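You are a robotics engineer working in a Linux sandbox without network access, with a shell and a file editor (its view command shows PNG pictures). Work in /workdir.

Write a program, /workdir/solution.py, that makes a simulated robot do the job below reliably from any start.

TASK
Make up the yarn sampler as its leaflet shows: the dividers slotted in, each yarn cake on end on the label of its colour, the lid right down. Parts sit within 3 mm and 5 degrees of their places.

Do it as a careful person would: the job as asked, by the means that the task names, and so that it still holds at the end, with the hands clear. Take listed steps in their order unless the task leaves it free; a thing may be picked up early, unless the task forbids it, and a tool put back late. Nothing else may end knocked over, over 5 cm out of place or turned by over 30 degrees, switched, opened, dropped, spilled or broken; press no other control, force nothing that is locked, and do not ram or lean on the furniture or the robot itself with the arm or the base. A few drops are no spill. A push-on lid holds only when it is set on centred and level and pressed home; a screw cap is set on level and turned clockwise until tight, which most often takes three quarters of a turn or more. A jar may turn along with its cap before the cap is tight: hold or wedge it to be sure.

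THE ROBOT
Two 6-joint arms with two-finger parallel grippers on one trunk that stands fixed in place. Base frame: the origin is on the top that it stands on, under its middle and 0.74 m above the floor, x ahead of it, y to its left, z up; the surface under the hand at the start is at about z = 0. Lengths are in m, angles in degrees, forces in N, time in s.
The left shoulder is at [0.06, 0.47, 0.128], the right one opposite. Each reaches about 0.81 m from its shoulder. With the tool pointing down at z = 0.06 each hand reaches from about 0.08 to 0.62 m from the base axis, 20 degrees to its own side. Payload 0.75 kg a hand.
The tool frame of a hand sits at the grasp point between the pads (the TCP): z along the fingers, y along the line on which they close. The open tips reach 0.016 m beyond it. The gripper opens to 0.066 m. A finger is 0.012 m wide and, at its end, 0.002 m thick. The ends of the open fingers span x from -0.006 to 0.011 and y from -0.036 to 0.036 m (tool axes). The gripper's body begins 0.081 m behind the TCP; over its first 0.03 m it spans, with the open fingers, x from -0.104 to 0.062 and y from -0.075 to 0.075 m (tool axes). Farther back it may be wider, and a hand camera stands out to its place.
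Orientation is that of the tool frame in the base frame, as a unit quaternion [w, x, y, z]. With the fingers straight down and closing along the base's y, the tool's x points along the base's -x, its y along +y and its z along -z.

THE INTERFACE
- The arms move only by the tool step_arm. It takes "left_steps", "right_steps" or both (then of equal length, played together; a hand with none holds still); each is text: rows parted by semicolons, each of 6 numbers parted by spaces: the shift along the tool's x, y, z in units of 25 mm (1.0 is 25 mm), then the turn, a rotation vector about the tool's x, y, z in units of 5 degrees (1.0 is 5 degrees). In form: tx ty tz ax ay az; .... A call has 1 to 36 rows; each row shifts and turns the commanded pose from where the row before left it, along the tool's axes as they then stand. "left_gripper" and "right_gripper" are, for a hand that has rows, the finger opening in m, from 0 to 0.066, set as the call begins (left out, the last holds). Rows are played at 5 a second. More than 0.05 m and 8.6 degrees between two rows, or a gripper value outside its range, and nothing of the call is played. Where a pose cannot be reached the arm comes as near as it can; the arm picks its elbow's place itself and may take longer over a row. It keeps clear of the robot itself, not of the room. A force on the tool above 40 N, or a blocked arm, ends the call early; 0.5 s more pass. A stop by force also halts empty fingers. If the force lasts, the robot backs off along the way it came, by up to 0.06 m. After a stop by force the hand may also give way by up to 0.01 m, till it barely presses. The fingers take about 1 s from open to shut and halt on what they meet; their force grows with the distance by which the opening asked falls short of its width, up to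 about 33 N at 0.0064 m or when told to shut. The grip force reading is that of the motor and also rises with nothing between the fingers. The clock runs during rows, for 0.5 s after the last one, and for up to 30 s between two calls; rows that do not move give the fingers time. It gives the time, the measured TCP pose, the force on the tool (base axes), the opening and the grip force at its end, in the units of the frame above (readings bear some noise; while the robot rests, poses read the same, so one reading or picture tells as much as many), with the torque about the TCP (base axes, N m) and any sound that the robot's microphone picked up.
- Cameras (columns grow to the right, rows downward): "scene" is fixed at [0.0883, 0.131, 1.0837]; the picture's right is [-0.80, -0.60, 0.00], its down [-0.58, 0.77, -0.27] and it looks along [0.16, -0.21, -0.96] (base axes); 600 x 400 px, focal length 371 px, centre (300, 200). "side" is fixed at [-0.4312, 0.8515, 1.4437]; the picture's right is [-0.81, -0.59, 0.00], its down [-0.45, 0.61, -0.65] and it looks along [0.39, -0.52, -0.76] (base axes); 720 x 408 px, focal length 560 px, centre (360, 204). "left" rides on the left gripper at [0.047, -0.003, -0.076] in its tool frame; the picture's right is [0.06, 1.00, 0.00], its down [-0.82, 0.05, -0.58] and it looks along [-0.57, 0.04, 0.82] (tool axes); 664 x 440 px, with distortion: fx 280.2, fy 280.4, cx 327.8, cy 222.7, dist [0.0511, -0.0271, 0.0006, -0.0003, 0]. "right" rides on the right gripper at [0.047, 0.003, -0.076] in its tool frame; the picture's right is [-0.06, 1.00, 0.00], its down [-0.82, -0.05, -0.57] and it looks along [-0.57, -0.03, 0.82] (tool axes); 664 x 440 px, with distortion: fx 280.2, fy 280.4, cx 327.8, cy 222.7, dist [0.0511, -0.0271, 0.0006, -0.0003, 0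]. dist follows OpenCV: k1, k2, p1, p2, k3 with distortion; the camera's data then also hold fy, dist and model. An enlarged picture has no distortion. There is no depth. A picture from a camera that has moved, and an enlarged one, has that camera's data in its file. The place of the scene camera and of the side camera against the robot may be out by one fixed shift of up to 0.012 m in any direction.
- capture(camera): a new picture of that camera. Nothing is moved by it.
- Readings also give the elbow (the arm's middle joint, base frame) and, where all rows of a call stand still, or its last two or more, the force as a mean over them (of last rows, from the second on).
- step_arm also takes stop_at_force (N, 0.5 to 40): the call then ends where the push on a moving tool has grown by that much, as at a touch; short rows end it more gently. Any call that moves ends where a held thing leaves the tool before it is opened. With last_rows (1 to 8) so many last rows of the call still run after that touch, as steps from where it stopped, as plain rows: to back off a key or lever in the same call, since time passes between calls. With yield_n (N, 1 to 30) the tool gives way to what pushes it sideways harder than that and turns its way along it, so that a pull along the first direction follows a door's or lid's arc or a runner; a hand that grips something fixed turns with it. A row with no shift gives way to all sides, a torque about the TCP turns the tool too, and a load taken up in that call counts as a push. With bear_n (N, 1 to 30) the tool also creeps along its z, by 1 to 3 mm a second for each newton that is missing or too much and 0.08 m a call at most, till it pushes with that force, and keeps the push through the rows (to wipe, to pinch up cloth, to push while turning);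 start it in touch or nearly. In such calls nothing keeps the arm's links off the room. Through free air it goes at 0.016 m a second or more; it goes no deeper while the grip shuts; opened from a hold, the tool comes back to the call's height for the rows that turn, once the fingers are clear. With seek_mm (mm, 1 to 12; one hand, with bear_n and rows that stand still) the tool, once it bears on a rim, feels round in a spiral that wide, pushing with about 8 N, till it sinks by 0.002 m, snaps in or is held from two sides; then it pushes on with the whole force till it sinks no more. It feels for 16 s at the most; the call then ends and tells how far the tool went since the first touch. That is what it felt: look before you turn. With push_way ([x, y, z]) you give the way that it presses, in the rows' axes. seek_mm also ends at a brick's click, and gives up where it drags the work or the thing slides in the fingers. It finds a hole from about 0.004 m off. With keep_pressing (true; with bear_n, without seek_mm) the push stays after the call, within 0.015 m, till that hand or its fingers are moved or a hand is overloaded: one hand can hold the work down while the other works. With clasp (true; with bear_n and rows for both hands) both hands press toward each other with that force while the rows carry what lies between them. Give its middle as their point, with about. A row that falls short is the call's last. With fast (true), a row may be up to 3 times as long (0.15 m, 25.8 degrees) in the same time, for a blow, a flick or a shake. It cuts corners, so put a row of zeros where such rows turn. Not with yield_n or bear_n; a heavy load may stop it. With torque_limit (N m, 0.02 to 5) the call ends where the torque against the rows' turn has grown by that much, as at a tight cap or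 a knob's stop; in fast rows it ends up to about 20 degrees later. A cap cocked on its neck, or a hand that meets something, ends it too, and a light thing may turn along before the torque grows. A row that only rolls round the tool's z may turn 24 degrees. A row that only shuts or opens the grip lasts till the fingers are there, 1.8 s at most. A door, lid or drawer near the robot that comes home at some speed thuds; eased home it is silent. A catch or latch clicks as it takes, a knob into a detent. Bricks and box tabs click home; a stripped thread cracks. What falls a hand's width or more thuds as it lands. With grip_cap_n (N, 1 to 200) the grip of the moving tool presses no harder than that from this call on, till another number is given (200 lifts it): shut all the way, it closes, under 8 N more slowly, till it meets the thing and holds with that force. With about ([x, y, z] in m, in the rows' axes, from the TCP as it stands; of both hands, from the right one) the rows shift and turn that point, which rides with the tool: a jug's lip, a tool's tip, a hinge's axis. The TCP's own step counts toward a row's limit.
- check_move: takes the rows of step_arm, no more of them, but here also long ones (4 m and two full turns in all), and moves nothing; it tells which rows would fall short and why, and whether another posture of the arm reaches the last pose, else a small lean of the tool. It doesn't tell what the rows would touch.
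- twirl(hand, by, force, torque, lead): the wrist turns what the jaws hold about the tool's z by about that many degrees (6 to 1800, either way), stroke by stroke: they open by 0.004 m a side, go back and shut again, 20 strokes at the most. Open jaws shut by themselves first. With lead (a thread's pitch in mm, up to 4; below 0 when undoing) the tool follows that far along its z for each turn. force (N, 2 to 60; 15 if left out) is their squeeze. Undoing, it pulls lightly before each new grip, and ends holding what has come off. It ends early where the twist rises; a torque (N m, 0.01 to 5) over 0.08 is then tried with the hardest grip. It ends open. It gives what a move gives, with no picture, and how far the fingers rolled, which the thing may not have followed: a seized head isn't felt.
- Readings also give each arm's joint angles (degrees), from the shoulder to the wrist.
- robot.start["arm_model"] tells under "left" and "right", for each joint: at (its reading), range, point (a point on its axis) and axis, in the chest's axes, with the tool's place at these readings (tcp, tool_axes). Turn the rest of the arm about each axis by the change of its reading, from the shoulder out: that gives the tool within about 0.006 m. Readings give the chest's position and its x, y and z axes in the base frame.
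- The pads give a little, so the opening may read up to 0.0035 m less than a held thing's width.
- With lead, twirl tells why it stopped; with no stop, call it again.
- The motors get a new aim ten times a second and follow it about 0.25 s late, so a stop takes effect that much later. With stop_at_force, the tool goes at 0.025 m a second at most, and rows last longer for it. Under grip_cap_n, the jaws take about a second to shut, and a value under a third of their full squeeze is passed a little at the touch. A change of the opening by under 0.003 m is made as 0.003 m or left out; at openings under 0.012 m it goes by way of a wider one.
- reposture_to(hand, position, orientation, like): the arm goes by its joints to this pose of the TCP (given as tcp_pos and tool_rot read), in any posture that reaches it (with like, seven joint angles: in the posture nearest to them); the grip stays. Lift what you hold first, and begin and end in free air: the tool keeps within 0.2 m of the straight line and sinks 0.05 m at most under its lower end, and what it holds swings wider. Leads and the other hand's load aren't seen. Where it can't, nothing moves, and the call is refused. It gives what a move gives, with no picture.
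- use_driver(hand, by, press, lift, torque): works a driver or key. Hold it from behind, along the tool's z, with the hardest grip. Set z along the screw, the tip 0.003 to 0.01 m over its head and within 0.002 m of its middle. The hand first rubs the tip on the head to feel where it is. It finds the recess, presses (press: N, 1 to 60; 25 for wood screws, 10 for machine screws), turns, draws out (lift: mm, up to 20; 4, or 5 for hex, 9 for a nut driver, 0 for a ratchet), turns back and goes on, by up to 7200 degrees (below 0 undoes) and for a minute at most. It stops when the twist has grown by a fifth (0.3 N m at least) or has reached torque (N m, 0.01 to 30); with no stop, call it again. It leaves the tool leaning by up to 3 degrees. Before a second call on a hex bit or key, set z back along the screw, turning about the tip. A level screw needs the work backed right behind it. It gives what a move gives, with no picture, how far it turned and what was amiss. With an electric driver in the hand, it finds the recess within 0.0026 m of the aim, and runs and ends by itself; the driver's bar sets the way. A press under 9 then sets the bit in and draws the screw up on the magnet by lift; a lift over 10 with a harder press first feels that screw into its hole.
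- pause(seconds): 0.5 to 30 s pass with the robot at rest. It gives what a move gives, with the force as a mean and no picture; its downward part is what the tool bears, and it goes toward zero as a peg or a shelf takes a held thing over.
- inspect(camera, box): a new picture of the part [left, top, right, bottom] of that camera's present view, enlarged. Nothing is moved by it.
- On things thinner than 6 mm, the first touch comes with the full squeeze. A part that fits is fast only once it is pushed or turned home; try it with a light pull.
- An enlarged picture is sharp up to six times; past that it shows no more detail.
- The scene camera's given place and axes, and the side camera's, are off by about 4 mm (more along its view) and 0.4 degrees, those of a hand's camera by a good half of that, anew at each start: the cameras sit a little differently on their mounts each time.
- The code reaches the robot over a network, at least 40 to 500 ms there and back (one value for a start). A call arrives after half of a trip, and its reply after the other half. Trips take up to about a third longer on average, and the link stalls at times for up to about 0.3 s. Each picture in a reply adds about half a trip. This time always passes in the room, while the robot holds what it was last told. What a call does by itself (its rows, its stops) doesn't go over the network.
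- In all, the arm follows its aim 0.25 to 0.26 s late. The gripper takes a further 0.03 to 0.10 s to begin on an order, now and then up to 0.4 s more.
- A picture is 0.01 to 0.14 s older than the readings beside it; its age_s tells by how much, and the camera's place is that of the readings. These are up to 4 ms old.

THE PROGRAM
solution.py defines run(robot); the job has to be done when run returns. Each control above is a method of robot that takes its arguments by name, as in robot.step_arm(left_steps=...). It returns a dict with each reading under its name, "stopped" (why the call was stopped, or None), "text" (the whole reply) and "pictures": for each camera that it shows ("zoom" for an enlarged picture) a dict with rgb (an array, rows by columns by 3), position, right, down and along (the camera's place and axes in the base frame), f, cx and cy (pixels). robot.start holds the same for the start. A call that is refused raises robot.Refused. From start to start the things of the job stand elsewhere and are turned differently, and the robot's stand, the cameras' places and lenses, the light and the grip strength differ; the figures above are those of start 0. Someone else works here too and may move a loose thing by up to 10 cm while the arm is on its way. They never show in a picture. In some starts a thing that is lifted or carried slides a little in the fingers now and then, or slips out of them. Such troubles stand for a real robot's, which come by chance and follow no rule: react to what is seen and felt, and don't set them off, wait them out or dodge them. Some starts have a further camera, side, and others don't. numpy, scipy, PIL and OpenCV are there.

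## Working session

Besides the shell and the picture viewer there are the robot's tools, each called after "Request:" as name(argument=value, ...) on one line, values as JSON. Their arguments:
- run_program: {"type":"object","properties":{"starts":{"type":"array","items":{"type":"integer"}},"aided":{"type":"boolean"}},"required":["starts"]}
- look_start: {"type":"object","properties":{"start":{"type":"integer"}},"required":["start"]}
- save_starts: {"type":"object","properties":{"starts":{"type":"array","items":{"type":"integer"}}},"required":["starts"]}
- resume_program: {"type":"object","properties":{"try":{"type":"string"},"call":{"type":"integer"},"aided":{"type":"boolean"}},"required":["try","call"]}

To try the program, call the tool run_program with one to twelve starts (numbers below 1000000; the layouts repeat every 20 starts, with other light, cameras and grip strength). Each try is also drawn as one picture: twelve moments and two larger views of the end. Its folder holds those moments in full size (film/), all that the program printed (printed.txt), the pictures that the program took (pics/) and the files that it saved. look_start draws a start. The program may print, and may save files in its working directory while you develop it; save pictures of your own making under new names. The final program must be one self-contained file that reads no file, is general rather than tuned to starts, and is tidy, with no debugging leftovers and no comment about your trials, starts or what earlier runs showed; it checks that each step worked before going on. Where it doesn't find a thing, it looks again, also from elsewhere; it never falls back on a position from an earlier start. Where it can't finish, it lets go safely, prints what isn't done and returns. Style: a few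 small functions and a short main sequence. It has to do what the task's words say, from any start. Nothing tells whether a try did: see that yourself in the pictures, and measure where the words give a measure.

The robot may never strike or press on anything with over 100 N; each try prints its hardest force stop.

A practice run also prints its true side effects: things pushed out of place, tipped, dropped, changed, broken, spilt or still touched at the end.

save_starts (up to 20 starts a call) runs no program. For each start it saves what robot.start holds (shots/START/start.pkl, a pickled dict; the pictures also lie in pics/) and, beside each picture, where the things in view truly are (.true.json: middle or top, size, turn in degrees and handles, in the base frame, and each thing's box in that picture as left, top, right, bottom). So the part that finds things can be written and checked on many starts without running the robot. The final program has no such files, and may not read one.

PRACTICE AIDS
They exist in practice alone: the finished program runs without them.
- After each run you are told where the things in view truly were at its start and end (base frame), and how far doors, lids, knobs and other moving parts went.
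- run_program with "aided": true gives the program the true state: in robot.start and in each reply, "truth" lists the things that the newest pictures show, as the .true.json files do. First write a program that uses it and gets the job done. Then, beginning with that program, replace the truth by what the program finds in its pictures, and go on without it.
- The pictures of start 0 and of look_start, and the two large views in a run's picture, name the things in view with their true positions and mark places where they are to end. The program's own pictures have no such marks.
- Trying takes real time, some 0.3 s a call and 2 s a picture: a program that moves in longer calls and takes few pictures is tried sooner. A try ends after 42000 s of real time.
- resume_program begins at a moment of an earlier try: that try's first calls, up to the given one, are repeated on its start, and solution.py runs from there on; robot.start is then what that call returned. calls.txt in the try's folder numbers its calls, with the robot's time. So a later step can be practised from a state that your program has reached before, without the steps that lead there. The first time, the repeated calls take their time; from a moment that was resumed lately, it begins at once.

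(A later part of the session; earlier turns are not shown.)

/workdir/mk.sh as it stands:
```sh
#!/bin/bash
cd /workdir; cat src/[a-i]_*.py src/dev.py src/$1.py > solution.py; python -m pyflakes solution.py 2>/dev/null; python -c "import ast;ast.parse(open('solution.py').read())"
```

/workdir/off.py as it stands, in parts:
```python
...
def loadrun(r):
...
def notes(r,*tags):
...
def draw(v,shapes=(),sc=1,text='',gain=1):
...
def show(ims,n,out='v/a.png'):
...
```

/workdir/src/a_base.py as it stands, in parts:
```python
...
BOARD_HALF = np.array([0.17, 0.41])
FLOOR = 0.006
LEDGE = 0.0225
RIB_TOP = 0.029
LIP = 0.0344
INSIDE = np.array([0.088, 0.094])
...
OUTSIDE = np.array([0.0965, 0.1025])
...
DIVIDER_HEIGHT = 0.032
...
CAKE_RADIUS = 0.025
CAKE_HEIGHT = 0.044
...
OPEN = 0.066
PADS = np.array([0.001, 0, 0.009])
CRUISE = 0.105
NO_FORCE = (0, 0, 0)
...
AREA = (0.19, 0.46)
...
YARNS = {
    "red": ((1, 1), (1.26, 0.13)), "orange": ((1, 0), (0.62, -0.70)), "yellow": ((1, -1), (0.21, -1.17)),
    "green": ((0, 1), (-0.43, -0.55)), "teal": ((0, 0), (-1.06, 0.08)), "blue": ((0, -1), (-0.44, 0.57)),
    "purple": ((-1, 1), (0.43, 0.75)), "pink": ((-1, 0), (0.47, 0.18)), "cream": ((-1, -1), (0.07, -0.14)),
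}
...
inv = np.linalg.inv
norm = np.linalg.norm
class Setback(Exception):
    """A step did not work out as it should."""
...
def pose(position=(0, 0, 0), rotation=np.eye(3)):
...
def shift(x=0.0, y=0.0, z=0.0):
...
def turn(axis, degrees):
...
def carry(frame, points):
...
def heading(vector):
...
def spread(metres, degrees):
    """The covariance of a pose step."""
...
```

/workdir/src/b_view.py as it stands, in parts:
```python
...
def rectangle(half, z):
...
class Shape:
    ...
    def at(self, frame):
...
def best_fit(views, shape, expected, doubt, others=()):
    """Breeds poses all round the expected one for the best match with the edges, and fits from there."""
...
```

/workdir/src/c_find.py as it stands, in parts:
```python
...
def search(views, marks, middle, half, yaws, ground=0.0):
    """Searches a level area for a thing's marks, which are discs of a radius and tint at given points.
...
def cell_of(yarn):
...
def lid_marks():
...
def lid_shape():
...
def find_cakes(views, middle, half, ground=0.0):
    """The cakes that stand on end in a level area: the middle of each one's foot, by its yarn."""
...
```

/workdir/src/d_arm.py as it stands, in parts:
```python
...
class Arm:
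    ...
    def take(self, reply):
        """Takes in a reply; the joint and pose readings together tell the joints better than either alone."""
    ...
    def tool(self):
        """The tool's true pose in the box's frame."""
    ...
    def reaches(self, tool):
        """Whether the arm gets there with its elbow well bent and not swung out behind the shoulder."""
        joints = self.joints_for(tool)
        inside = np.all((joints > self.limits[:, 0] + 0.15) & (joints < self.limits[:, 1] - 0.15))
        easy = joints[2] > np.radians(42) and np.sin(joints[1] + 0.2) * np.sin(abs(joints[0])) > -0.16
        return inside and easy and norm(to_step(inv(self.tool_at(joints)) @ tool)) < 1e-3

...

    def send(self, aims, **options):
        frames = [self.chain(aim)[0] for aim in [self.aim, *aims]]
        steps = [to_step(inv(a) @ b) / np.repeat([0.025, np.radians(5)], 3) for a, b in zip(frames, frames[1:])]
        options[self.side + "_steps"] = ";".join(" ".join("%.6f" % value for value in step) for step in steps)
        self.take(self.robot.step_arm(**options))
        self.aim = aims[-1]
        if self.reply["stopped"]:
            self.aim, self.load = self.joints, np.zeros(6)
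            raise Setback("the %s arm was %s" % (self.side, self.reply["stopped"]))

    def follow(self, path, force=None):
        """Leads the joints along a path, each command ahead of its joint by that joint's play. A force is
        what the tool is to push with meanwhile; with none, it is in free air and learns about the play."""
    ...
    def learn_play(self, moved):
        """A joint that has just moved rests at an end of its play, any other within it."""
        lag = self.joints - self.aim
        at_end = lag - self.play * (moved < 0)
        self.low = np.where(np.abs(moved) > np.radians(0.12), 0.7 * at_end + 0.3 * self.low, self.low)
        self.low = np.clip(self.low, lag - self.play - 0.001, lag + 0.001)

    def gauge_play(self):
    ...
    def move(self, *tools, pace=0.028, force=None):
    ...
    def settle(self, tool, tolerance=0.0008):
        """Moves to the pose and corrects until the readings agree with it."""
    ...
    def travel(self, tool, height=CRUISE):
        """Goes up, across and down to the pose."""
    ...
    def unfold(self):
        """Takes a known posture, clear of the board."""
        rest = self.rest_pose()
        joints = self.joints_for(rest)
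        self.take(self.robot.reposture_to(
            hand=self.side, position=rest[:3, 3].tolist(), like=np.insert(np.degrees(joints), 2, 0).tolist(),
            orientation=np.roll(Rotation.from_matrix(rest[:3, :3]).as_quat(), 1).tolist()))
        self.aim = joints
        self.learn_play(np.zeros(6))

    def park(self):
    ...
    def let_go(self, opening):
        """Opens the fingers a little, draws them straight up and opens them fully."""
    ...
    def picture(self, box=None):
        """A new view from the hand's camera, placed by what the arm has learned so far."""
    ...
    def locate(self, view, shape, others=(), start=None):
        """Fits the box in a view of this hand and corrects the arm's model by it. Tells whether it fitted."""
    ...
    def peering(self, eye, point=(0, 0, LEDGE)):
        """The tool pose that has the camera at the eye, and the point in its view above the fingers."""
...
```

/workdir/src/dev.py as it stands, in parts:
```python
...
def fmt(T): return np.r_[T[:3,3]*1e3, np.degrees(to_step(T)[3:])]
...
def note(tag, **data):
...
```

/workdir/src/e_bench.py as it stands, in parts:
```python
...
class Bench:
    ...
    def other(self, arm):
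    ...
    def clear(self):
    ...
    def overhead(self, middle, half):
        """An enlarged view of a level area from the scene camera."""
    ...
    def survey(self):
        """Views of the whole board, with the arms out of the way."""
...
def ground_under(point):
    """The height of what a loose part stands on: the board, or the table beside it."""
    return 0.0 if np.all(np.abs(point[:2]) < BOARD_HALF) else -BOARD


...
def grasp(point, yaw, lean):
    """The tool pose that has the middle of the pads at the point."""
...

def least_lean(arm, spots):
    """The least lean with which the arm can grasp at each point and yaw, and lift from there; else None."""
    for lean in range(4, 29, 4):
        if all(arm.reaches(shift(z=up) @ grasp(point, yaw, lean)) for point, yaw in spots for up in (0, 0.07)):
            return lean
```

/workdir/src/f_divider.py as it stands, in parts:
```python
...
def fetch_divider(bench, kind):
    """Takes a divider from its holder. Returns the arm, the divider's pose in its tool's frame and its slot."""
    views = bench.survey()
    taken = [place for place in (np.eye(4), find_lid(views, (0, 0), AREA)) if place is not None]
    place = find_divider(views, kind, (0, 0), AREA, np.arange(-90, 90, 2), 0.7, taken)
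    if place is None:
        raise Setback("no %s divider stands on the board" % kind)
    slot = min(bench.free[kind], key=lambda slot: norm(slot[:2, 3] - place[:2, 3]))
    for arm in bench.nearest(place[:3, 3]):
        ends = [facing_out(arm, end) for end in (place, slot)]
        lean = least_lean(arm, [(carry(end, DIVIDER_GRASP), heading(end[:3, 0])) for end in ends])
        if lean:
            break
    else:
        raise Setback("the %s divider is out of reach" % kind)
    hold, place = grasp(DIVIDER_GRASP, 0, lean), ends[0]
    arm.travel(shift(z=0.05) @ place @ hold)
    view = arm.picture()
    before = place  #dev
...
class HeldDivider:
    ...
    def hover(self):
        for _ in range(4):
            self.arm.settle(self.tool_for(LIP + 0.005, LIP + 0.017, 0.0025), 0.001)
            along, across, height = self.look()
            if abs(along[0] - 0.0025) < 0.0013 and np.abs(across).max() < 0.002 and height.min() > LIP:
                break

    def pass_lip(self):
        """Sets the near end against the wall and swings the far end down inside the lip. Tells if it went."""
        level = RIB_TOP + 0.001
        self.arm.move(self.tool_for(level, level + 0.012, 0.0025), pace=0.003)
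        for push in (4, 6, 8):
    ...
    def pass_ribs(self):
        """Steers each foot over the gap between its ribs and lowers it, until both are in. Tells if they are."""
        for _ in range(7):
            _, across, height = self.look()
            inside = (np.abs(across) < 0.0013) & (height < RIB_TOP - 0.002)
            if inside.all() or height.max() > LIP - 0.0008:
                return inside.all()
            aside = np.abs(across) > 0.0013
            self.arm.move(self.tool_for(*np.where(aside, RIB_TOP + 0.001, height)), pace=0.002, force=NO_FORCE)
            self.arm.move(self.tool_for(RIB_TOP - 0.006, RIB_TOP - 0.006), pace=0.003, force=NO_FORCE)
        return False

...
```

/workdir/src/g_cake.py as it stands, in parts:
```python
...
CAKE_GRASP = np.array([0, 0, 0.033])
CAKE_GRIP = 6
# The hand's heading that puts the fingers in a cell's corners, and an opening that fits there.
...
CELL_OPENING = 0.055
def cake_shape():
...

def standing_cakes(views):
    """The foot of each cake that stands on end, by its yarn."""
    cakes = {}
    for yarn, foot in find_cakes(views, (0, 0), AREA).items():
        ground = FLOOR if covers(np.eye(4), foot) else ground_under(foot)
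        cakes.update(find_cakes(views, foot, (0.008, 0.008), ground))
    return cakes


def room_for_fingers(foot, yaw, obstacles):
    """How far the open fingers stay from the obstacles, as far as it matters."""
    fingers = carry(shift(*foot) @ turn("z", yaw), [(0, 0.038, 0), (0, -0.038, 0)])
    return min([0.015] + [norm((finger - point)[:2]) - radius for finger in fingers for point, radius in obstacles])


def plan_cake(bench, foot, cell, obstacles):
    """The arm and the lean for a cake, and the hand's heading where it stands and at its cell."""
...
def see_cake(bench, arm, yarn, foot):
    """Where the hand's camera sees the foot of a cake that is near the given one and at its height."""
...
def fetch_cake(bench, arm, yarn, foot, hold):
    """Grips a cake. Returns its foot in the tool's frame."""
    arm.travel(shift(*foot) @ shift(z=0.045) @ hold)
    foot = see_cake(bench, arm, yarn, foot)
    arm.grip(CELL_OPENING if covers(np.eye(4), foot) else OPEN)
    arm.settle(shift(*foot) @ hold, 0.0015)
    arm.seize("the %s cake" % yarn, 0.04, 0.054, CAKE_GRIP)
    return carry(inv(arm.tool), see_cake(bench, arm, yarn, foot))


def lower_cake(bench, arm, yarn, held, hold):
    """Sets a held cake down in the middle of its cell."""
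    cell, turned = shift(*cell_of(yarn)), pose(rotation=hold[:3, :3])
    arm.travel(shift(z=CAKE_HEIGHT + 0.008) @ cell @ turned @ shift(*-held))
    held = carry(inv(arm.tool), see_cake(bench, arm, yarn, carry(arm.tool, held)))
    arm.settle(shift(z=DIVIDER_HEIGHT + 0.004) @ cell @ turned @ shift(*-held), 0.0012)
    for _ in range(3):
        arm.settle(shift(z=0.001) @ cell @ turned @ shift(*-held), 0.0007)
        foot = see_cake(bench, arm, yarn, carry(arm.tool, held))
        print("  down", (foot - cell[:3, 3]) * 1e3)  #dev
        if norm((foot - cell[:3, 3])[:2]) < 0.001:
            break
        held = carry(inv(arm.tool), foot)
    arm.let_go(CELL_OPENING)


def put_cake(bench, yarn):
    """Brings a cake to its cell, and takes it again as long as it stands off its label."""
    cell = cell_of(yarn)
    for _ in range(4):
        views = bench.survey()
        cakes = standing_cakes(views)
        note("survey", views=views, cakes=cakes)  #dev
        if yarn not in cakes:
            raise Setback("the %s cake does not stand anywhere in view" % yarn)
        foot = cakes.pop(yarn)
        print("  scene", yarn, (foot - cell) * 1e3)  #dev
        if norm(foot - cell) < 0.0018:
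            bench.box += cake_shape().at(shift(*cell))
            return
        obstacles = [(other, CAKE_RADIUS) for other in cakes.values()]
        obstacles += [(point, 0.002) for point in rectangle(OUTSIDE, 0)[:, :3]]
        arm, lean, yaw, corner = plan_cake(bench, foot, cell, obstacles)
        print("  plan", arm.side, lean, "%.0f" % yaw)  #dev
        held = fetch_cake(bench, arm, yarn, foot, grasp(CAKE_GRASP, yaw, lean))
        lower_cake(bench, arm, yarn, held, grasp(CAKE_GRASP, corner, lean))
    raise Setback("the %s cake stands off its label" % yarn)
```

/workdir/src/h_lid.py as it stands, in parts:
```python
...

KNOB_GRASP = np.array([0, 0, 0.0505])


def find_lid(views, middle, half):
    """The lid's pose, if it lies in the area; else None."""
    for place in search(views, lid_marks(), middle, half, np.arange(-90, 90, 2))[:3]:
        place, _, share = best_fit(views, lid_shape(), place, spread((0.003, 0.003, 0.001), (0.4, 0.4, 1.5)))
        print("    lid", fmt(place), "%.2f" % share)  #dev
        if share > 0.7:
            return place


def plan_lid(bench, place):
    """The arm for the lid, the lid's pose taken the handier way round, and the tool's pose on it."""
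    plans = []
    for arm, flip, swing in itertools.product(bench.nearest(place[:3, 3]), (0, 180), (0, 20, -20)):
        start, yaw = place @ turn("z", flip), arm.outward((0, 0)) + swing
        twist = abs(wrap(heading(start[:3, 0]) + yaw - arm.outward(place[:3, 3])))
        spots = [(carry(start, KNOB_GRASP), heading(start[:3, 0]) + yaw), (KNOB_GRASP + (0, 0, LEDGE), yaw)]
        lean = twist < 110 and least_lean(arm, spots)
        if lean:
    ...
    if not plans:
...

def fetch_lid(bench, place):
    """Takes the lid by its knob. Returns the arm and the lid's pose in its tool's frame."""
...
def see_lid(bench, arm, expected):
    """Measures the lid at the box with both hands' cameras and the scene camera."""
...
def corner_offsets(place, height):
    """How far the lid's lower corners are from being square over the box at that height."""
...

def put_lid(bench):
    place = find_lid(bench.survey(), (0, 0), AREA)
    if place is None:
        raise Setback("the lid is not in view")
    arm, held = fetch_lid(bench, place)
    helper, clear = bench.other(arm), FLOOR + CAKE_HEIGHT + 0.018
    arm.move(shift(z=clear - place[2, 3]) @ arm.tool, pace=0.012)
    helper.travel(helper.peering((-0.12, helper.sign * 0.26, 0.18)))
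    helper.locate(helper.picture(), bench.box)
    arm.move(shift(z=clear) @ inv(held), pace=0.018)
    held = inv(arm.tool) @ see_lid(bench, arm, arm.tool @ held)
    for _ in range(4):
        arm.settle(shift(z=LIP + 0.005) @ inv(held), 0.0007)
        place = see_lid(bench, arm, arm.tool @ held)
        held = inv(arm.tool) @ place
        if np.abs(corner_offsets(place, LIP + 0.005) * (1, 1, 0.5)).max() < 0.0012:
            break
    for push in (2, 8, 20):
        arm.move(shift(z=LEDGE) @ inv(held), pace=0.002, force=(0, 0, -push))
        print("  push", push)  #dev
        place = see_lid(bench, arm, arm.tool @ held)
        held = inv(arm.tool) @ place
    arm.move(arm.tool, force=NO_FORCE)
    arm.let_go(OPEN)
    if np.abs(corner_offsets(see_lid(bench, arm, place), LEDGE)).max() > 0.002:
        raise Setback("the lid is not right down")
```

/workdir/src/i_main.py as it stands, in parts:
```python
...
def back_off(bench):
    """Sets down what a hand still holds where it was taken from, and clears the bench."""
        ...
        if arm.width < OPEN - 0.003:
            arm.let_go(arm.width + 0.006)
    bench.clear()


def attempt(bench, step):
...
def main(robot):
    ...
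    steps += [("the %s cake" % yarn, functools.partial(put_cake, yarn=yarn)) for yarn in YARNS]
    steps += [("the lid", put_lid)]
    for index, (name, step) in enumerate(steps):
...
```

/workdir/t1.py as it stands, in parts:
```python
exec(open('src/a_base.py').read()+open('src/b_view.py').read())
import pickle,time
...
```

```bash
cd /workdir && cat > t27.py <<'E'
import re,glob,numpy as np,sys
np.set_printoptions(suppress=True,precision=1,linewidth=200)
num=lambda s:np.array(re.findall(r'-?\d+\.?\d*(?:e-?\d+)?',s),float)
rows=[]
for f in sorted(glob.glob('runs/%s*/log.txt'%sys.argv[1])):
    L=open(f).read().split('\n'); cur=None
    for l in L:
        if l.startswith('  plan') and '[' not in l: p=l.split(); cur=dict(f=f[5:16],side=p[1],lean=int(p[2]),yaw=float(p[3]),c=[],d=[],src=last)
        elif l.startswith('    cake') and cur and 'None' not in l: cur['c'].append(num(l)[3:5]); cur['y']=l.split()[1]
        elif l.startswith('  down') and cur: cur['d'].append(num(l))
        elif l.startswith('  scene'):
            last=num(l)
            if cur and cur['d']: cur['s']=last[:2]; rows.append(cur)
            cur=None
def al(v,yaw): c,s=np.cos(np.radians(yaw)),np.sin(np.radians(yaw)); return np.array([c*v[0]+s*v[1],-s*v[0]+c*v[1]])
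for lean in (4,8,12,16):
    R=[r for r in rows if r['lean']==lean and np.hypot(*r['src'][:2])>20]
    if not R: continue
    A=np.array([np.r_[al(r['c'][0],r['yaw']),al(r['c'][1],r['yaw']),al(r['c'][2],42),al(r['d'][-1],42),al(r['s']-r['d'][-1][:2],42),al(r['s'],42)] for r in R])
    print(lean,len(R),'hover-scene|grip|boxhover|own final|scene-own|scene\n  mean',A.mean(0),'\n  sd  ',A.std(0))
for f in sorted({r['f'] for r in rows}):
    R=[r for r in rows if r['f']==f and np.hypot(*r['src'][:2])>20]
    print(f,'hover',np.array([al(r['c'][0],r['yaw'])[0] for r in R]),'scene-own',np.array([al(r['s']-r['d'][-1][:2],42)[0] for r in R]))
print('regrips')
for r in rows:
    if np.hypot(*r['src'][:2])<20: print(r['f'],r['y'],r['side'],r['src'][:2],'own',r['c'][0],r['d'][-1][:2],'->',r['s'])
E
python t27.py 020 | cut -c1-170 | head -60
```

```text
4 75 hover-scene|grip|boxhover|own final|scene-own|scene
  mean [-0.3 -0.2 -0.3  0.1  0.1  0.1 -0.   0.1  0.2  0.4  0.2  0.5] 
  sd   [1.2 0.5 0.7 0.8 0.9 0.5 0.5 0.4 0.8 0.8 0.9 0.9]
8 5 hover-scene|grip|boxhover|own final|scene-own|scene
  mean [-0.1  0.   0.  -0.2  1.1 -0.  -0.2 -0.3 -0.1  0.7 -0.3  0.4] 
  sd   [0.4 0.3 0.9 0.7 0.3 0.5 0.5 0.3 1.2 0.4 1.  0.5]
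12 5 hover-scene|grip|boxhover|own final|scene-own|scene
  mean [-1.  -0.7 -0.7 -0.2 -0.4 -0.4 -0.2  0.2  2.   0.6  1.8  0.8] 
  sd   [3.  0.2 0.7 1.2 1.1 0.5 0.6 0.4 1.5 0.3 1.7 0.4]
16 6 hover-scene|grip|boxhover|own final|scene-own|scene
  mean [ 0.2 -0.5 -0.5  0.5 -0.7  0.1 -0.1 -0.2  0.7  0.8  0.6  0.6] 
  sd   [0.6 0.4 0.8 0.7 0.6 0.7 0.5 0.5 1.3 0.5 1.  0.7]
020_start10 hover [-0.1  0.3  0.  -0.7 -1.3 -0.6 -0.5 -1.4 -0.8] scene-own [2.6 0.3 0.7 0.8 1.4 0.3 0.7 1.4 0.8]
020_start11 hover [ 0.   0.3 -1.7  0.1 -1.  -1.1  0.4 -0.2  0.1] scene-own [-1.3  0.3 -0.6 -1.9 -0.9 -0.2 -1.1 -1.6 -1.1]
020_start12 hover [ 1.3  1.4  0.1  0.4  0.2 -1.4 -0.2 -0.   0.4] scene-own [ 1.6 -0.3  0.2 -0.8 -0.4 -1.5 -0.2  1.9  0.6]
020_start13 hover [ 0.1  0.3  0.3  0.   0.2  0.   0.  -0.2  0.2] scene-own [ 0.2  0.8 -0.2  1.4 -0.3 -0.   0.3  0.5  0.5]
020_start14 hover [ 0.6  0.6 -0.3  0.5 -0.1  0.   0.   0.3  0. ] scene-own [ 1.6 -0.5  0.1  0.4  0.1  0.   0.7  0.1  0.8]
020_start15 hover [-4.9 -2.1 -2.  -3.  -2.1 -1.4 -3.  -4.7 -3.1] scene-own [2.5 1.8 1.1 1.6 0.5 1.4 0.6 1.8 2.3]
020_start16 hover [-0.6  0.6 -0.3 -0.1  0.  -0.6 -0.2  0.  -0.4] scene-own [ 1.   0.8  0.3  1.  -0.2  0.2  1.1  0.   0.3]
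020_start17 hover [-0.5  0.2 -0.3 -0.1 -0.3 -0.5 -0.9 -1.1 -0.9] scene-own [-0.3 -0.6 -0.9 -0.2 -0.6  0.5  0.4  0.6  0.5]
020_start18 hover [3.9 2.6 0.9 2.3 0.2 1.4 1.8 2.  1.9] scene-own [-0.2 -1.   0.  -1.1 -0.7 -0.3 -1.1 -0.4 -0.5]
020_start8/ hover [-3.1] scene-own [4.]
020_start9/ hover [-0.5  0.1 -0.5 -0.8 -1.2 -0.3 -0.5 -0.7  0. ] scene-own [ 2.3 -0.5  0.5  1.1  0.6  1.2  0.4  0.8  1. ]
regrips
020_start10 red left [1.  1.8] own [0.  0.4] [0.5 0.1] -> [0.2 0.4]
020_start11 green left [-1.4 -1.6] own [0.4 0.4] [-0.8 -0.2] -> [ 0.  -0.8]
020_start11 purple left [-2.  -0.2] own [0.  0.8] [-0.1 -0.8] -> [ 0.8 -2.2]
020_start11 purple left [ 0.8 -2.2] own [-0.4  0.8] [ 0.7 -0.3] -> [ 1.4 -1.8]
020_start11 purple left [ 1.4 -1.8] own [-0.4  0.8] [0.5 0.2] -> [ 1.4 -1.2]
020_start11 purple left [ 1.4 -1.2] own [-0.4  0.8] [ 0.  -0.5] -> [ 1.  -1.8]
020_start11 purple left [ 1.  -1.8] own [-0.8  0.8] [-0.1 -0.8] -> [ 1.  -2.8]
020_start11 purple left [ 1.  -2.8] own [-0.4  0.8] [-0.3 -0.7] -> [ 1.  -2.8]
020_start11 purple left [ 1.  -2.8] own [-0.4  1.2] [ 0.4 -0.1] -> [ 1.  -1.4]
020_start14 cream right [0.4 1.8] own [ 0.  -0.8] [0.2 0.2] -> [0.8 1.4]
020_start15 red left [1.6 3.4] own [-0.4  0.4] [-0.1 -0.1] -> [ 0.  -0.8]
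020_start15 orange right [1.6 1. ] own [-0.4 -0.4] [ 0.8 -0.2] -> [1.6 0.4]
020_start15 blue right [0.4 1.8] own [-0.4 -0.4] [-0.1  0.7] -> [0.8 2.4]
020_start15 blue right [0.8 2.4] own [-0.4 -1.2] [0.4 0.3] -> [1.  0.8]
020_start15 purple left [ 3.8 -4.4] own [ 1.2 -0.8] [-0.1  0.7] -> [-0.2  0.6]
020_start15 pink right [1.4 2. ] own [-0.4 -0.4] [0.3 0.2] -> [1.4 1. ]
020_start15 cream right [1.8 2.4] own [ 0.  -1.2] [0.3 0.5] -> [1.8 1.6]
020_start15 cream right [1.8 1.6] own [-0.4 -0.4] [-0.2 -0. ] -> [1.4 1.4]
020_start15 cream right [1.4 1.4] own [-0.8 -0.8] [ 0.8 -0.5] -> [2.4 1. ]
020_start15 cream right [2.4 1. ] own [-0.4 -0.8] [-0.1  0.6] -> [0.4 1.4]
020_start16 green left [0. 2.] own [0.4 0.4] [1.  0.2] -> [ 1.4 -0.6]
020_start17 yellow right [-2.2  0. ] own [ 0.8 -0.8] [-0.1  0.1] -> [-0.2  1.6]
020_start18 orange right [-1.8  0.4] own [ 0.  -0.4] [-0.8  0.1] -> [-0.4  1.2]
020_start18 yellow right [-0.8  1.8] own [ 0.4 -0.8] [-0.  -0.7] -> [0.6 0.8]
020_start9/ red left [0.2 2.8] own [-0.4  0. ] [ 0.1 -0.5] -> [ 1.2 -0.6]
020_start9/ blue right [0.  2.2] own [ 0.4 -0.8] [0.5 0.1] -> [0.6 2.2]
020_start9/ blue right [0.6 2.2] own [ 0.  -0.8] [ 0.  -0.2] -> [-0.4  0.8]
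020_start9/ cream right [1.  1.8] own [ 0.4 -1.2] [-0.7 -0.1] -> [-0.6  1.2]
```

```bash
cd /workdir && cat > t28.py <<'E'
exec(open('off.py').read())
D=loadrun('020_start11'); prev=None
for n in D['notes']:
    if n['tag']=='survey':
        c=n['cakes']; print(n['call'],len(c),(c['red']-cell_of('red'))[:2]*1e3 if 'red' in c else None,end=' | ')
print()
E
python t28.py; echo; sed -n '/== the purple/,/== the pink/p' runs/020_start15/log.txt | grep -v "first share" | cut -c1-100 | head -16; echo "--lid"; for s in 9 10 11 18; do sed -n '/== the lid/,$p' runs/020_start$s/log.txt | grep -B4 -m1 "not right" | cut -c1-130; done; echo "--9"; sed -n '/== the lid/,$p' runs/020_start9/log.txt | grep -v "first sh\|locate" | head -16 | cut -c1-130; echo "--14"; sed -n '/== the lid/,$p' runs/020_start14/log.txt | head -7 | cut -c1-130; grep "    lid" runs/020_start14/log.txt | head -2
```

```text
260 8 None | 286 8 None | 289 8 [-0.8 -0.2] | 317 8 [-0.8 -0.2] | 320 8 [-0.8 -0.2] | 353 8 [-0.8 -0.2] | 356 8 [-0.8 -0.2] | 383 8 [-0.8 -0.2] | 416 8 [-0.8 -0.2] | 419 8 [-0.8 -0.2] | 447 8 [-0.8 -0.2] | 450 8 [-0.8 -0.2] | 469 8 [-0.8 -0.2] | 472 8 [-0.8 -0.2] | 500 8 [-0.8 -0.2] | 525 8 [-0.8 -0.2] | 543 8 [-0.8 -0.2] | 568 8 [-0.8 -0.2] | 600 8 [-0.8 -0.2] | 629 8 [-0.8 -0.2] | 649 8 [-1.2 -0.2] | 673 8 [-1.2 -0.2] | 676 8 [-1.2 -0.2] | 704 8 [-0.8 -0.2] | 707 8 [-1.2 -0.2] | 735 8 [-0.8 -0.2] | 

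== the purple cake 569
CHECKPOINT 11 call 569
    survey box 0.88 [-0.    0.    0.    0.    0.    0.01]
  scene purple [ 140. -320.   -6.]
  plan right 4 25
    cake purple [  80. -256.    0.] [-2.4 -2.   0. ]
  gripped the purple cake right 0.0485 8.4
    cake purple [  77.6 -258.     0. ] [-1.2  0.   0. ]
    locate right 0.65 [-1.43 -0.6  -2.16 -0.24  0.15  0.12]
    cake purple [-60.63  63.25  56.64] [-2.8 -1.6  0. ]
    locate right 0.61 [-0.71 -0.54  0.23 -0.07 -0.01  0.15]
    cake purple [-61.43  64.75   5.94] [ 1.2 -1.6  0. ]
  down [-0.23 -0.85 -0.06]
    survey box 0.84 [ 1.1   0.5   0.    0.    0.   -0.27]
  scene purple [ 3.8 -4.4  0. ]
  plan left 4 -42
--lid
  lid seen 0.70 [ 0.04  0.47 20.06 -0.21 -0.04 -0.1 ] vs expected [ 0.4  -0.6  -0.42 -0.55 -0.32  0.07] [2.7, -6.2, 15.2]
    first share 0.66
    locate right 0.73 [-0.48  0.13  0.27  0.02 -0.01  0.03]
  lid seen 0.72 [-0.11 -0.15 20.08 -0.16  0.1  -0.08] vs expected [-0.1   0.01 -0.16  0.09  0.19  0.1 ] [-0.9, -0.5, -4.6]
Setback: the lid is not right down
  lid seen 0.72 [-0.27  1.07 21.78  0.02  0.01  0.08] vs expected [ 0.36 -0.24  0.35 -0.42 -0.08  0.06] [-0.8, 3.6, 13.1]
    first share 0.59
    locate right 0.58 [-0.43 -0.05  0.06 -0.01 -0.01  0.04]
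  lid seen 0.60 [-0.16  0.11 21.3   0.6   0.18  0.06] vs expected [ 0.88 -0.56 -0.63  0.66  0.13 -0.02] [3.4, -7.1, -2.0]
Setback: the lid is not right down
    locate right 0.72 [-0.11  0.13  0.    0.01  0.01 -0.02]
  lid seen 0.79 [-0.98  0.84 21.99 -0.01  0.09  0.09] vs expected [ 1.05 -1.34  2.88 -0.56 -0.52  0.15] [0.7, -1.2, 14.7]
    locate right 0.71 [-0.34  0.01  0.02  0.    0.02  0.01]
  lid seen 0.74 [-0.53 -0.44 21.24 -0.46 -0.06 -0.06] vs expected [ 0.94 -0.41 -1.   -0.46 -0.19 -0.06] [0.4, 0.4, -4.5]
Setback: the lid is not right down
  lid seen 0.72 [-0.05 -0.06 20.32 -0.25  0.23  0.04] vs expected [-0.17 -0.38 -0.02 -0.68 -0.04 -0.12] [-0.4, 3.2, 14.2]
    first share 0.70
    locate right 0.70 [ 0.    0.1   0.15  0.02  0.02 -0.02]
  lid seen 0.70 [-0.06 -0.24 20.54 -0.17  0.23  0.12] vs expected [-0.01 -0.53  0.63  0.    0.    0.11] [0.6, 0.6, -4.0]
Setback: the lid is not right down
--9
== the lid 606
CHECKPOINT 14 call 606
    survey box 0.82 [-0.    0.    0.    0.   -0.    0.01]
    lid [  3.31 297.74  -0.65  -0.14   0.02   7.08] 0.99
  plan left [  3.31 297.74  -0.65  -0.14   0.02   7.08] [ -1.12   1.02  59.43  59.41 153.79  -8.35]
  lid by hand 0.98 [-0.22 -0.65 -0.34  0.02  0.09  0.19]
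  gripped the lid's knob left 0.0229 22.3
   !! stopped 615 stopped in row 8 (left hand): the held thing left the tool; the commanded pose is now the measured one
Setback: the left arm was stopped in row 8 (left hand): the held thing left the tool; the commanded pose is now the measured one
    survey box 0.82 [-0. -0.  0.  0. -0. -0.]
    lid [  0.62 297.67  -0.57  -0.12   0.03   7.21] 0.99
  plan left [  0.62 297.67  -0.57  -0.12   0.03   7.21] [ -1.12   1.02  59.43  59.41 153.79  -8.35]
  lid by hand 0.99 [-0.31 -0.3  -0.44 -0.02  0.12  0.17]
  gripped the lid's knob left 0.0231 22.1
  lid seen 0.75 [ 2.31  1.48 64.01  0.81 -0.26  0.05] vs expected [ 1.03  0.23  0.31 -0.13 -0.1   0.01] [-5.4, 14.6, -5.2]
  lid seen 0.74 [ 0.36  0.25 40.01 -0.09 -0.14  0.11] vs expected [ 0.58  0.31 -0.56 -0.04 -0.08  0.07] [-0.8, 0.9, -0.5]
--14
== the lid 560
CHECKPOINT 14 call 560
    survey box 0.81 [-0.   -0.01  0.    0.   -0.    0.  ]
    lid [ 53.39 347.23   0.45  -0.26  -0.26   4.05] 0.67
    lid [150.15 348.4    0.18  -0.16  -0.05 -85.79] 0.48
    lid [189.52   0.    -0.04  -0.01  -0.22 -90.22] 0.47
Setback: the lid is not in view
    lid [ 52.72 346.15   0.59  -0.25  -0.29   4.03] 0.69
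    lid [146.13 347.17   0.11  -0.12  -0.03 -85.75] 0.47
```

```bash
cd /workdir && for s in 11; do sed -n '/== the lid/,$p' runs/020_start$s/log.txt | grep -v "first sh\|locate" | sed -n '4,12p' | cut -c1-125; done; for s in 10 12 13 15 16 17 18; do grep -m1 "lid seen" runs/020_start$s/log.txt | cut -c1-110; done; cat > t29.py <<'E'
exec(open('off.py').read())
N=notes('020_start11','lid')
show([draw(N[i]['views'][k],[],0.7,'%d'%N[i]['call']) for i in (0,1,2) for k in (0,2)],6)
E
python t29.py
```

```text
    lid [ 25.67 361.42  -0.54  -0.06   0.1  -48.37] 1.00
  plan left [ 25.67 361.42  -0.54  -0.06   0.1  -48.37] [ -1.12   1.02  59.43  59.59 153.73  -8.37]
  lid by hand 0.99 [ 1.44  3.71 -1.01  0.16 -0.22 -0.05]
  gripped the lid's knob left 0.0232 24.3
  lid seen 0.69 [-2.05  1.5  57.17  0.19 -0.87  0.09] vs expected [ 0.82  0.48  0.23 -0.99 -1.61 -0.07] [-6.6, 14.3, -4.2]
  lid seen 0.76 [ 0.2   0.36 39.36  0.45 -0.03 -0.05] vs expected [ 0.46  1.23  0.29  0.36 -0.16  0.1 ] [1.6, -2.5, -3.9]
  push 2
  lid seen 0.72 [ 0.51 -0.71 25.63  1.77  0.14 -0.16] vs expected [ 0.43  2.2  -2.14  2.5   0.14 -0.27] [4.5, -8.8, 0.1]
  push 8
  lid seen 0.65 [-2.8  -0.29 63.62 -0.48 -0.19 -0.8 ] vs expected [ 0.79 -1.39 -0.08 -0.62 -0.68 -0.04] [-5.8,
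  lid seen 0.82 [-3.2  -0.23 57.89  0.98  0.57 -0.47] vs expected [ 1.01  0.3  -0.55  0.17 -0.45 -0.04] [-5.8,
  lid seen 0.79 [-0.04  1.83 62.64  0.44  0.11  0.13] vs expected [-0.15 -0.92  0.38 -0.5  -0.24  0.13] [-6.0,
  lid seen 0.76 [ 2.2   0.7  62.65  0.17  0.18 -0.1 ] vs expected [ 2.23  0.25 -0.48 -0.46 -0.38  0.1 ] [-7.2,
  lid seen 0.74 [ 1.34 -1.59 58.87  0.38  0.19  0.47] vs expected [-1.05 -1.49 -0.06 -0.42 -0.27  0.07] [-4.6,
  lid seen 0.70 [-0.62  0.22 60.44  0.04  0.23  0.06] vs expected [ 0.42  0.15 -0.18 -0.34 -0.29  0.11] [-6.7,
  lid seen 0.67 [ 2.21  1.08 60.07  0.33  0.06  0.04] vs expected [ 2.63  0.41  0.12 -0.59 -0.29  0.3 ] [-7.1,
```

View /workdir/v/a.png

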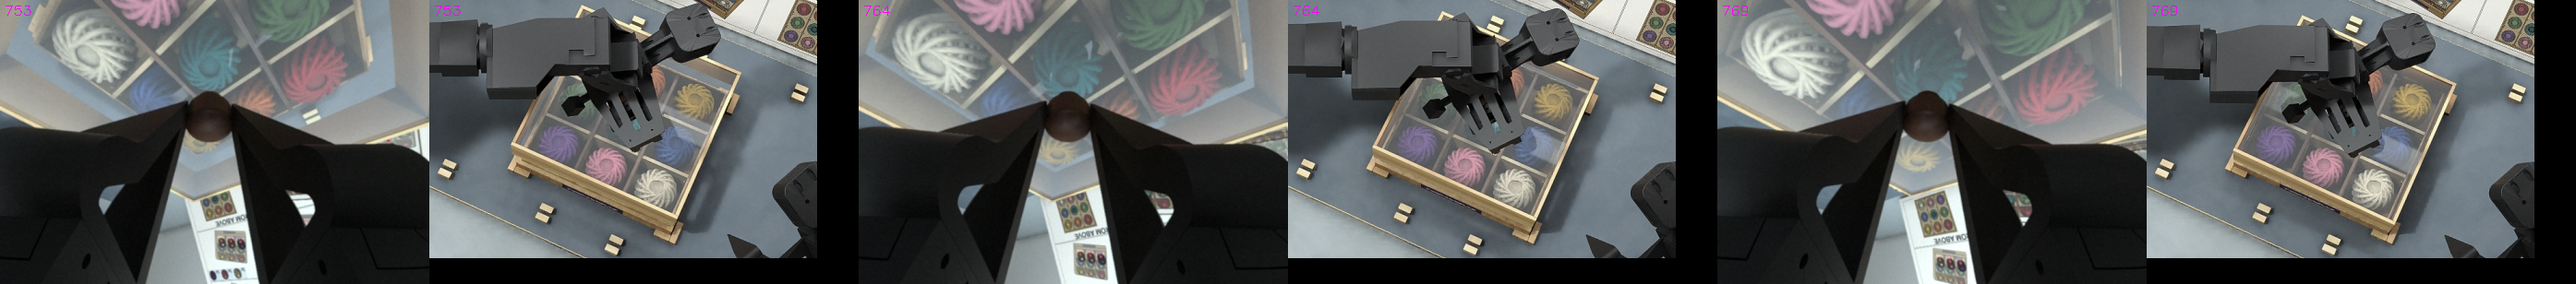

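```bash
cd /workdir && cat > sub.py <<'E'
def sub(f,*pairs):
    s=open(f).read()
    for a,b in pairs:
        assert a in s,(f,a)
        s=s.replace(a,b)
    open(f,'w').write(s)
E
python - <<'E'
from sub import sub
sub('src/a_base.py',("CRUISE = 0.105","CRUISE = 0.113"),("FLOOR = 0.006\n","FLOOR = 0.006\nCAKE_SEAT = 0.0051\n"))
sub('src/d_arm.py',
('''    def send(self, aims, **options):
        frames''','''    def send(self, aims, **options):
        if min(aim[2] for aim in aims) < np.radians(22):
            raise Setback("the %s arm would have to stretch too far" % self.side)
        frames'''),
('''        self.take(self.robot.step_arm(**options))
        self.aim = aims[-1]
        if self.reply["stopped"]:
            self.aim, self.load = self.joints, np.zeros(6)
            raise Setback("the %s arm was %s" % (self.side, self.reply["stopped"]))
''','''        self.take(self.robot.step_arm(**options))
        self.aim = aims[-1]
        if self.reply["stopped"]:
            self.aim, self.load = self.joints, np.zeros(6)
            if "left the tool" in self.reply["stopped"]:
                self.taken_from = None
            raise Setback(self.reply["stopped"])
'''),
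('''        self.low = np.clip(self.low, lag - self.play - 0.001, lag + 0.001)
''','''        self.low = np.clip(np.clip(self.low, lag - self.play - 0.001, lag + 0.001), -0.04, 0.025)
'''),
('''        self.aim = joints
        self.learn_play(np.zeros(6))
''','''        self.aim, self.low, self.load = joints, -self.play / 2, np.zeros(6)
        self.learn_play(np.zeros(6))
'''),
('''        return inside and easy and''','''        return inside and easy and'''))
sub('src/e_bench.py',
('''    """The height of what a loose part stands on: the board, or the table beside it."""
''','''    """The height of what a loose part stands on: the box's floor, the board, or the table beside it."""
    if np.all(np.abs(point[:2]) < INSIDE):
        return CAKE_SEAT
'''),
('''def least_lean(arm, spots):
    """The least lean with which the arm can grasp at each point and yaw, and lift from there; else None."""
    for lean in range(4, 29, 4):
        if all(arm.reaches(shift(z=up) @ grasp(point, yaw, lean)) for point, yaw in spots for up in (0, 0.07)):
            return lean
''','''def least_lean(arm, spots, spare=0):
    """The least lean with which the arm can grasp at each point and yaw, lift from there, and still lean
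    less by the spare angle; else None."""
    for lean in range(4, 33, 4):
        tools = [grasp(point, yaw, lean - less) for point, yaw in spots for less in {0, spare}]
        if all(arm.reaches(tool) and arm.reaches(shift(z=CRUISE - tool[2, 3]) @ tool) for tool in tools):
            return lean
'''))
sub('src/f_divider.py',
("heading(end[:3, 0])) for end in ends])","heading(end[:3, 0])) for end in ends], spare=6)"),
("self.tool_for(RIB_TOP - 0.006, RIB_TOP - 0.006)","self.tool_for(RIB_TOP - 0.005, RIB_TOP - 0.005)"))
s=open('src/g_cake.py').read()
a=s.index('def standing_cakes'); b=s.index('def room_for_fingers')
s=s[:a]+'''def seat_of(yarn):
    return np.r_[cell_of(yarn)[:2], CAKE_SEAT]


def standing_cakes(views):
    """The foot of each cake that stands on end, by its yarn."""
    cakes = {}
    for foot in find_cakes(views, (0, 0), AREA).values():
        cakes.update(find_cakes(views, foot, (0.008, 0.008), ground_under(foot)))
    return cakes


'''+s[b:]
a=s.index('def lower_cake')
s=s[:a]+'''def lower_cake(bench, arm, yarn, held, hold):
    """Sets a held cake down in the middle of its cell."""
    seat = seat_of(yarn)

    def tool_for(height):
        return shift(*seat) @ shift(z=height) @ pose(rotation=hold[:3, :3]) @ shift(*-held)

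    if norm(carry(arm.tool, held) - seat) > 0.012:
        arm.travel(tool_for(CAKE_HEIGHT + 0.016))
        held = carry(inv(arm.tool), see_cake(bench, arm, yarn, carry(arm.tool, held)))
        arm.settle(tool_for(DIVIDER_HEIGHT + 0.005), 0.0012)
    for _ in range(3):
        arm.settle(tool_for(0.002), 0.0007)
        foot = see_cake(bench, arm, yarn, carry(arm.tool, held))
        print("  down", (foot - seat) * 1e3)  #dev
        # A large offset here is a cake that has tipped in the fingers; it rights itself when let go.
        if not 0.001 < norm((foot - seat)[:2]) < 0.004:
            break
        held = carry(inv(arm.tool), foot)
    arm.let_go(CELL_OPENING)


def put_cake(bench, yarn):
    """Brings a cake to its cell, and takes it again as long as it stands off its label."""
    seat = seat_of(yarn)
    for tolerance in (0.0018, 0.0018, 0.002, 0.0022, 0.0024):
        views = bench.survey()
        cakes = standing_cakes(views)
        note("survey", views=views, cakes=dict(cakes))  #dev
        if yarn not in cakes:
            raise Setback("the %s cake does not stand anywhere in view" % yarn)
        foot = cakes.pop(yarn)
        print("  scene", yarn, (foot - seat) * 1e3)  #dev
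        if norm(foot - seat) < tolerance:
            bench.box += cake_shape().at(shift(*seat))
            return
        obstacles = [(other, CAKE_RADIUS) for other in cakes.values()]
        obstacles += [(point, 0.002) for point in rectangle(OUTSIDE, 0)[:, :3]]
        arm, lean, yaw, corner = plan_cake(bench, foot, seat, obstacles)
        print("  plan", arm.side, lean, "%.0f" % yaw)  #dev
        held = fetch_cake(bench, arm, yarn, foot, grasp(CAKE_GRASP, yaw, lean))
        lower_cake(bench, arm, yarn, held, grasp(CAKE_GRASP, corner, lean))
    raise Setback("the %s cake stands off its label" % yarn)


def check_cakes(bench):
    """Sets right any cake that has been shifted since it was put in."""
    cakes = standing_cakes(bench.survey())
    for yarn in YARNS:
        if yarn not in cakes or norm(cakes[yarn] - seat_of(yarn)) > 0.0024:
            put_cake(bench, yarn)


'''
s=s.replace("CAKE_GRIP = 6","CAKE_GRIP = 14").replace("0.04, 0.054, CAKE_GRIP","0.038, 0.054, CAKE_GRIP")
open('src/g_cake.py','w').write(s)

s=open('src/h_lid.py').read()
a=s.index('def find_lid'); b=s.index('def plan_lid')
s=s[:a]+'''def find_lid(views):
    """The lid's pose, where it lies loose or on the box; else None."""
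    loose = spread((0.004, 0.004, 0.001), (0.4, 0.4, 1.5))
    guesses = [(place @ turn("z", yaw), loose) for yaw in (0, 90)
               for place in search(views, lid_marks(), (0, 0), AREA, np.arange(-90, 90, 2))[:2]]
    guesses.append((shift(z=LEDGE + 0.003), spread(0.003, 2)))
    fits = [best_fit(views, lid_shape(), place, doubt) for place, doubt in guesses]
    print("    lid", [(fmt(f[0]), round(float(f[2]), 2)) for f in fits if f[2] > 0.55])  #dev
    place, _, share = max(fits, key=lambda result: result[2])
    return place if share > 0.75 else None


'''+s[b:]
a=s.index('def put_lid')
s=s[:a]+'''def put_lid(bench):
    place = find_lid(bench.survey())
    if place is None:
        raise Setback("the lid is not in view")
    arm, held = fetch_lid(bench, place)
    helper = bench.other(arm)
    arm.move(shift(z=LID_CRUISE - place[2, 3]) @ arm.tool, pace=0.012)
    helper.travel(helper.peering((-0.12, helper.sign * 0.26, 0.18)))
    helper.locate(helper.picture(), bench.box)
    arm.move(shift(z=LID_CRUISE) @ inv(held), pace=0.018)
    for height in (0.065, *[LIP + 0.005] * 4):
        arm.settle(shift(z=height) @ inv(held), 0.0007)
        place = see_lid(bench, arm, arm.tool @ held)
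        held = inv(arm.tool) @ place
        if np.abs(corner_offsets(place, LIP + 0.005) * (1, 1, 0.5)).max() < 0.0012:
            break
    for push in (2, 8, 20):
        arm.move(shift(z=LEDGE) @ inv(held), pace=0.002, force=(0, 0, -push))
        print("  push", push)  #dev
        place = see_lid(bench, arm, arm.tool @ held)
        held = inv(arm.tool) @ place
    arm.move(arm.tool, force=NO_FORCE)
    arm.let_go(OPEN)
    offsets = corner_offsets(see_lid(bench, arm, place), LEDGE)
    if offsets[:, 2].max() > 0.0015 or np.abs(offsets[:, :2]).max() > 0.0025:
        raise Setback("the lid is not right down")
    views = bench.survey()  #dev
    note("end", views=views)  #dev
    print("  end", {k: ((v - seat_of(k))[:2] * 1e3).round(1).tolist() for k, v in standing_cakes(views).items()}, find_lid(views) is None)  #dev


'''
s=s.replace("KNOB_GRASP = np.array([0, 0, 0.0505])\n","KNOB_GRASP = np.array([0, 0, 0.0505])\nLID_CRUISE = 0.085\n")
s=s.replace("(KNOB_GRASP + (0, 0, LEDGE), yaw)]","(KNOB_GRASP + (0, 0, LID_CRUISE), yaw)]")
open('src/h_lid.py','w').write(s)
sub('src/f_divider.py',("find_lid(views, (0, 0), AREA)","find_lid(views)"))
sub('src/i_main.py',
('''            arm.let_go(arm.width + 0.006)
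    bench.clear()
''','''            arm.let_go(arm.width + 0.006)
        arm.park()
        arm.unfold()
'''),
('''    for _ in range(4):
        try:
            step(bench)
            return True
        except Setback as setback:
            print("Setback:", setback)
            note("setback", views=[arm.picture() for arm in bench.arms] + [bench.overhead((0, 0), AREA)])  #dev
            back_off(bench)
    return False
''','''    for action in (step, back_off) * 4:
        try:
            action(bench)
            if action is step:
                return True
        except (Setback, bench.robot.Refused) as setback:
            print("Setback:", setback)
            note("setback", views=[arm.picture() for arm in bench.arms] + [bench.overhead((0, 0), AREA)])  #dev
    return False
'''),
('''[("the lid", put_lid)]''','''[("the check of the cakes", check_cakes), ("the lid", put_lid)]'''))
E
cat > t30.py <<'E'
exec(open('off.py').read())
import time
for s in (14,11,9):
    n=notes('020_start%d'%s,'survey')[-1]; t=time.time(); find_lid(n['views']); print(time.time()-t)
E
python t30.py; ./mk.sh x10
```

```text
    lid [(array([ 53.37, 347.27,   0.35,  -0.23,  -0.23,   4.06]), 0.67), (array([ 59.59, 341.96,  -0.29,  -0.  ,   0.09,  94.08]), 0.97), (array([-10.49,  -5.78,  13.07,   0.46,   2.05,   0.08]), 0.69)]
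2.065396308898926
    lid [(array([ 25.69, 361.42,  -0.54,  -0.05,   0.11, -48.38]), 1.0), (array([188.81,  -0.64,  -0.05,  -0.05,  -0.28, -90.27]), 0.58), (array([ 17.13, 361.88,  -0.14,   0.03,   0.04,  41.61]), 0.74), (array([182.69,  -8.81,   0.01,  -0.09,  -0.07,   0.01]), 0.55), (array([-17.22,  -6.77,  23.97,   1.07,   2.45,   0.45]), 0.78)]
2.126744270324707
    lid [(array([  3.26, 297.74,  -0.62,  -0.13,   0.03,   7.09]), 0.99), (array([ -2.73, 291.  ,   0.44,  -0.58,  -0.44,  97.08]), 0.76), (array([-8.69,  0.96,  4.4 , -0.59, -0.3 , -0.22]), 0.71)]
2.3945937156677246
```

```bash
cd /workdir && sed -i 's/return place if share > 0.75 else None/return place if share > 0.82 else None/' src/h_lid.py && ./mk.sh x10
```

```text
(no output)
```

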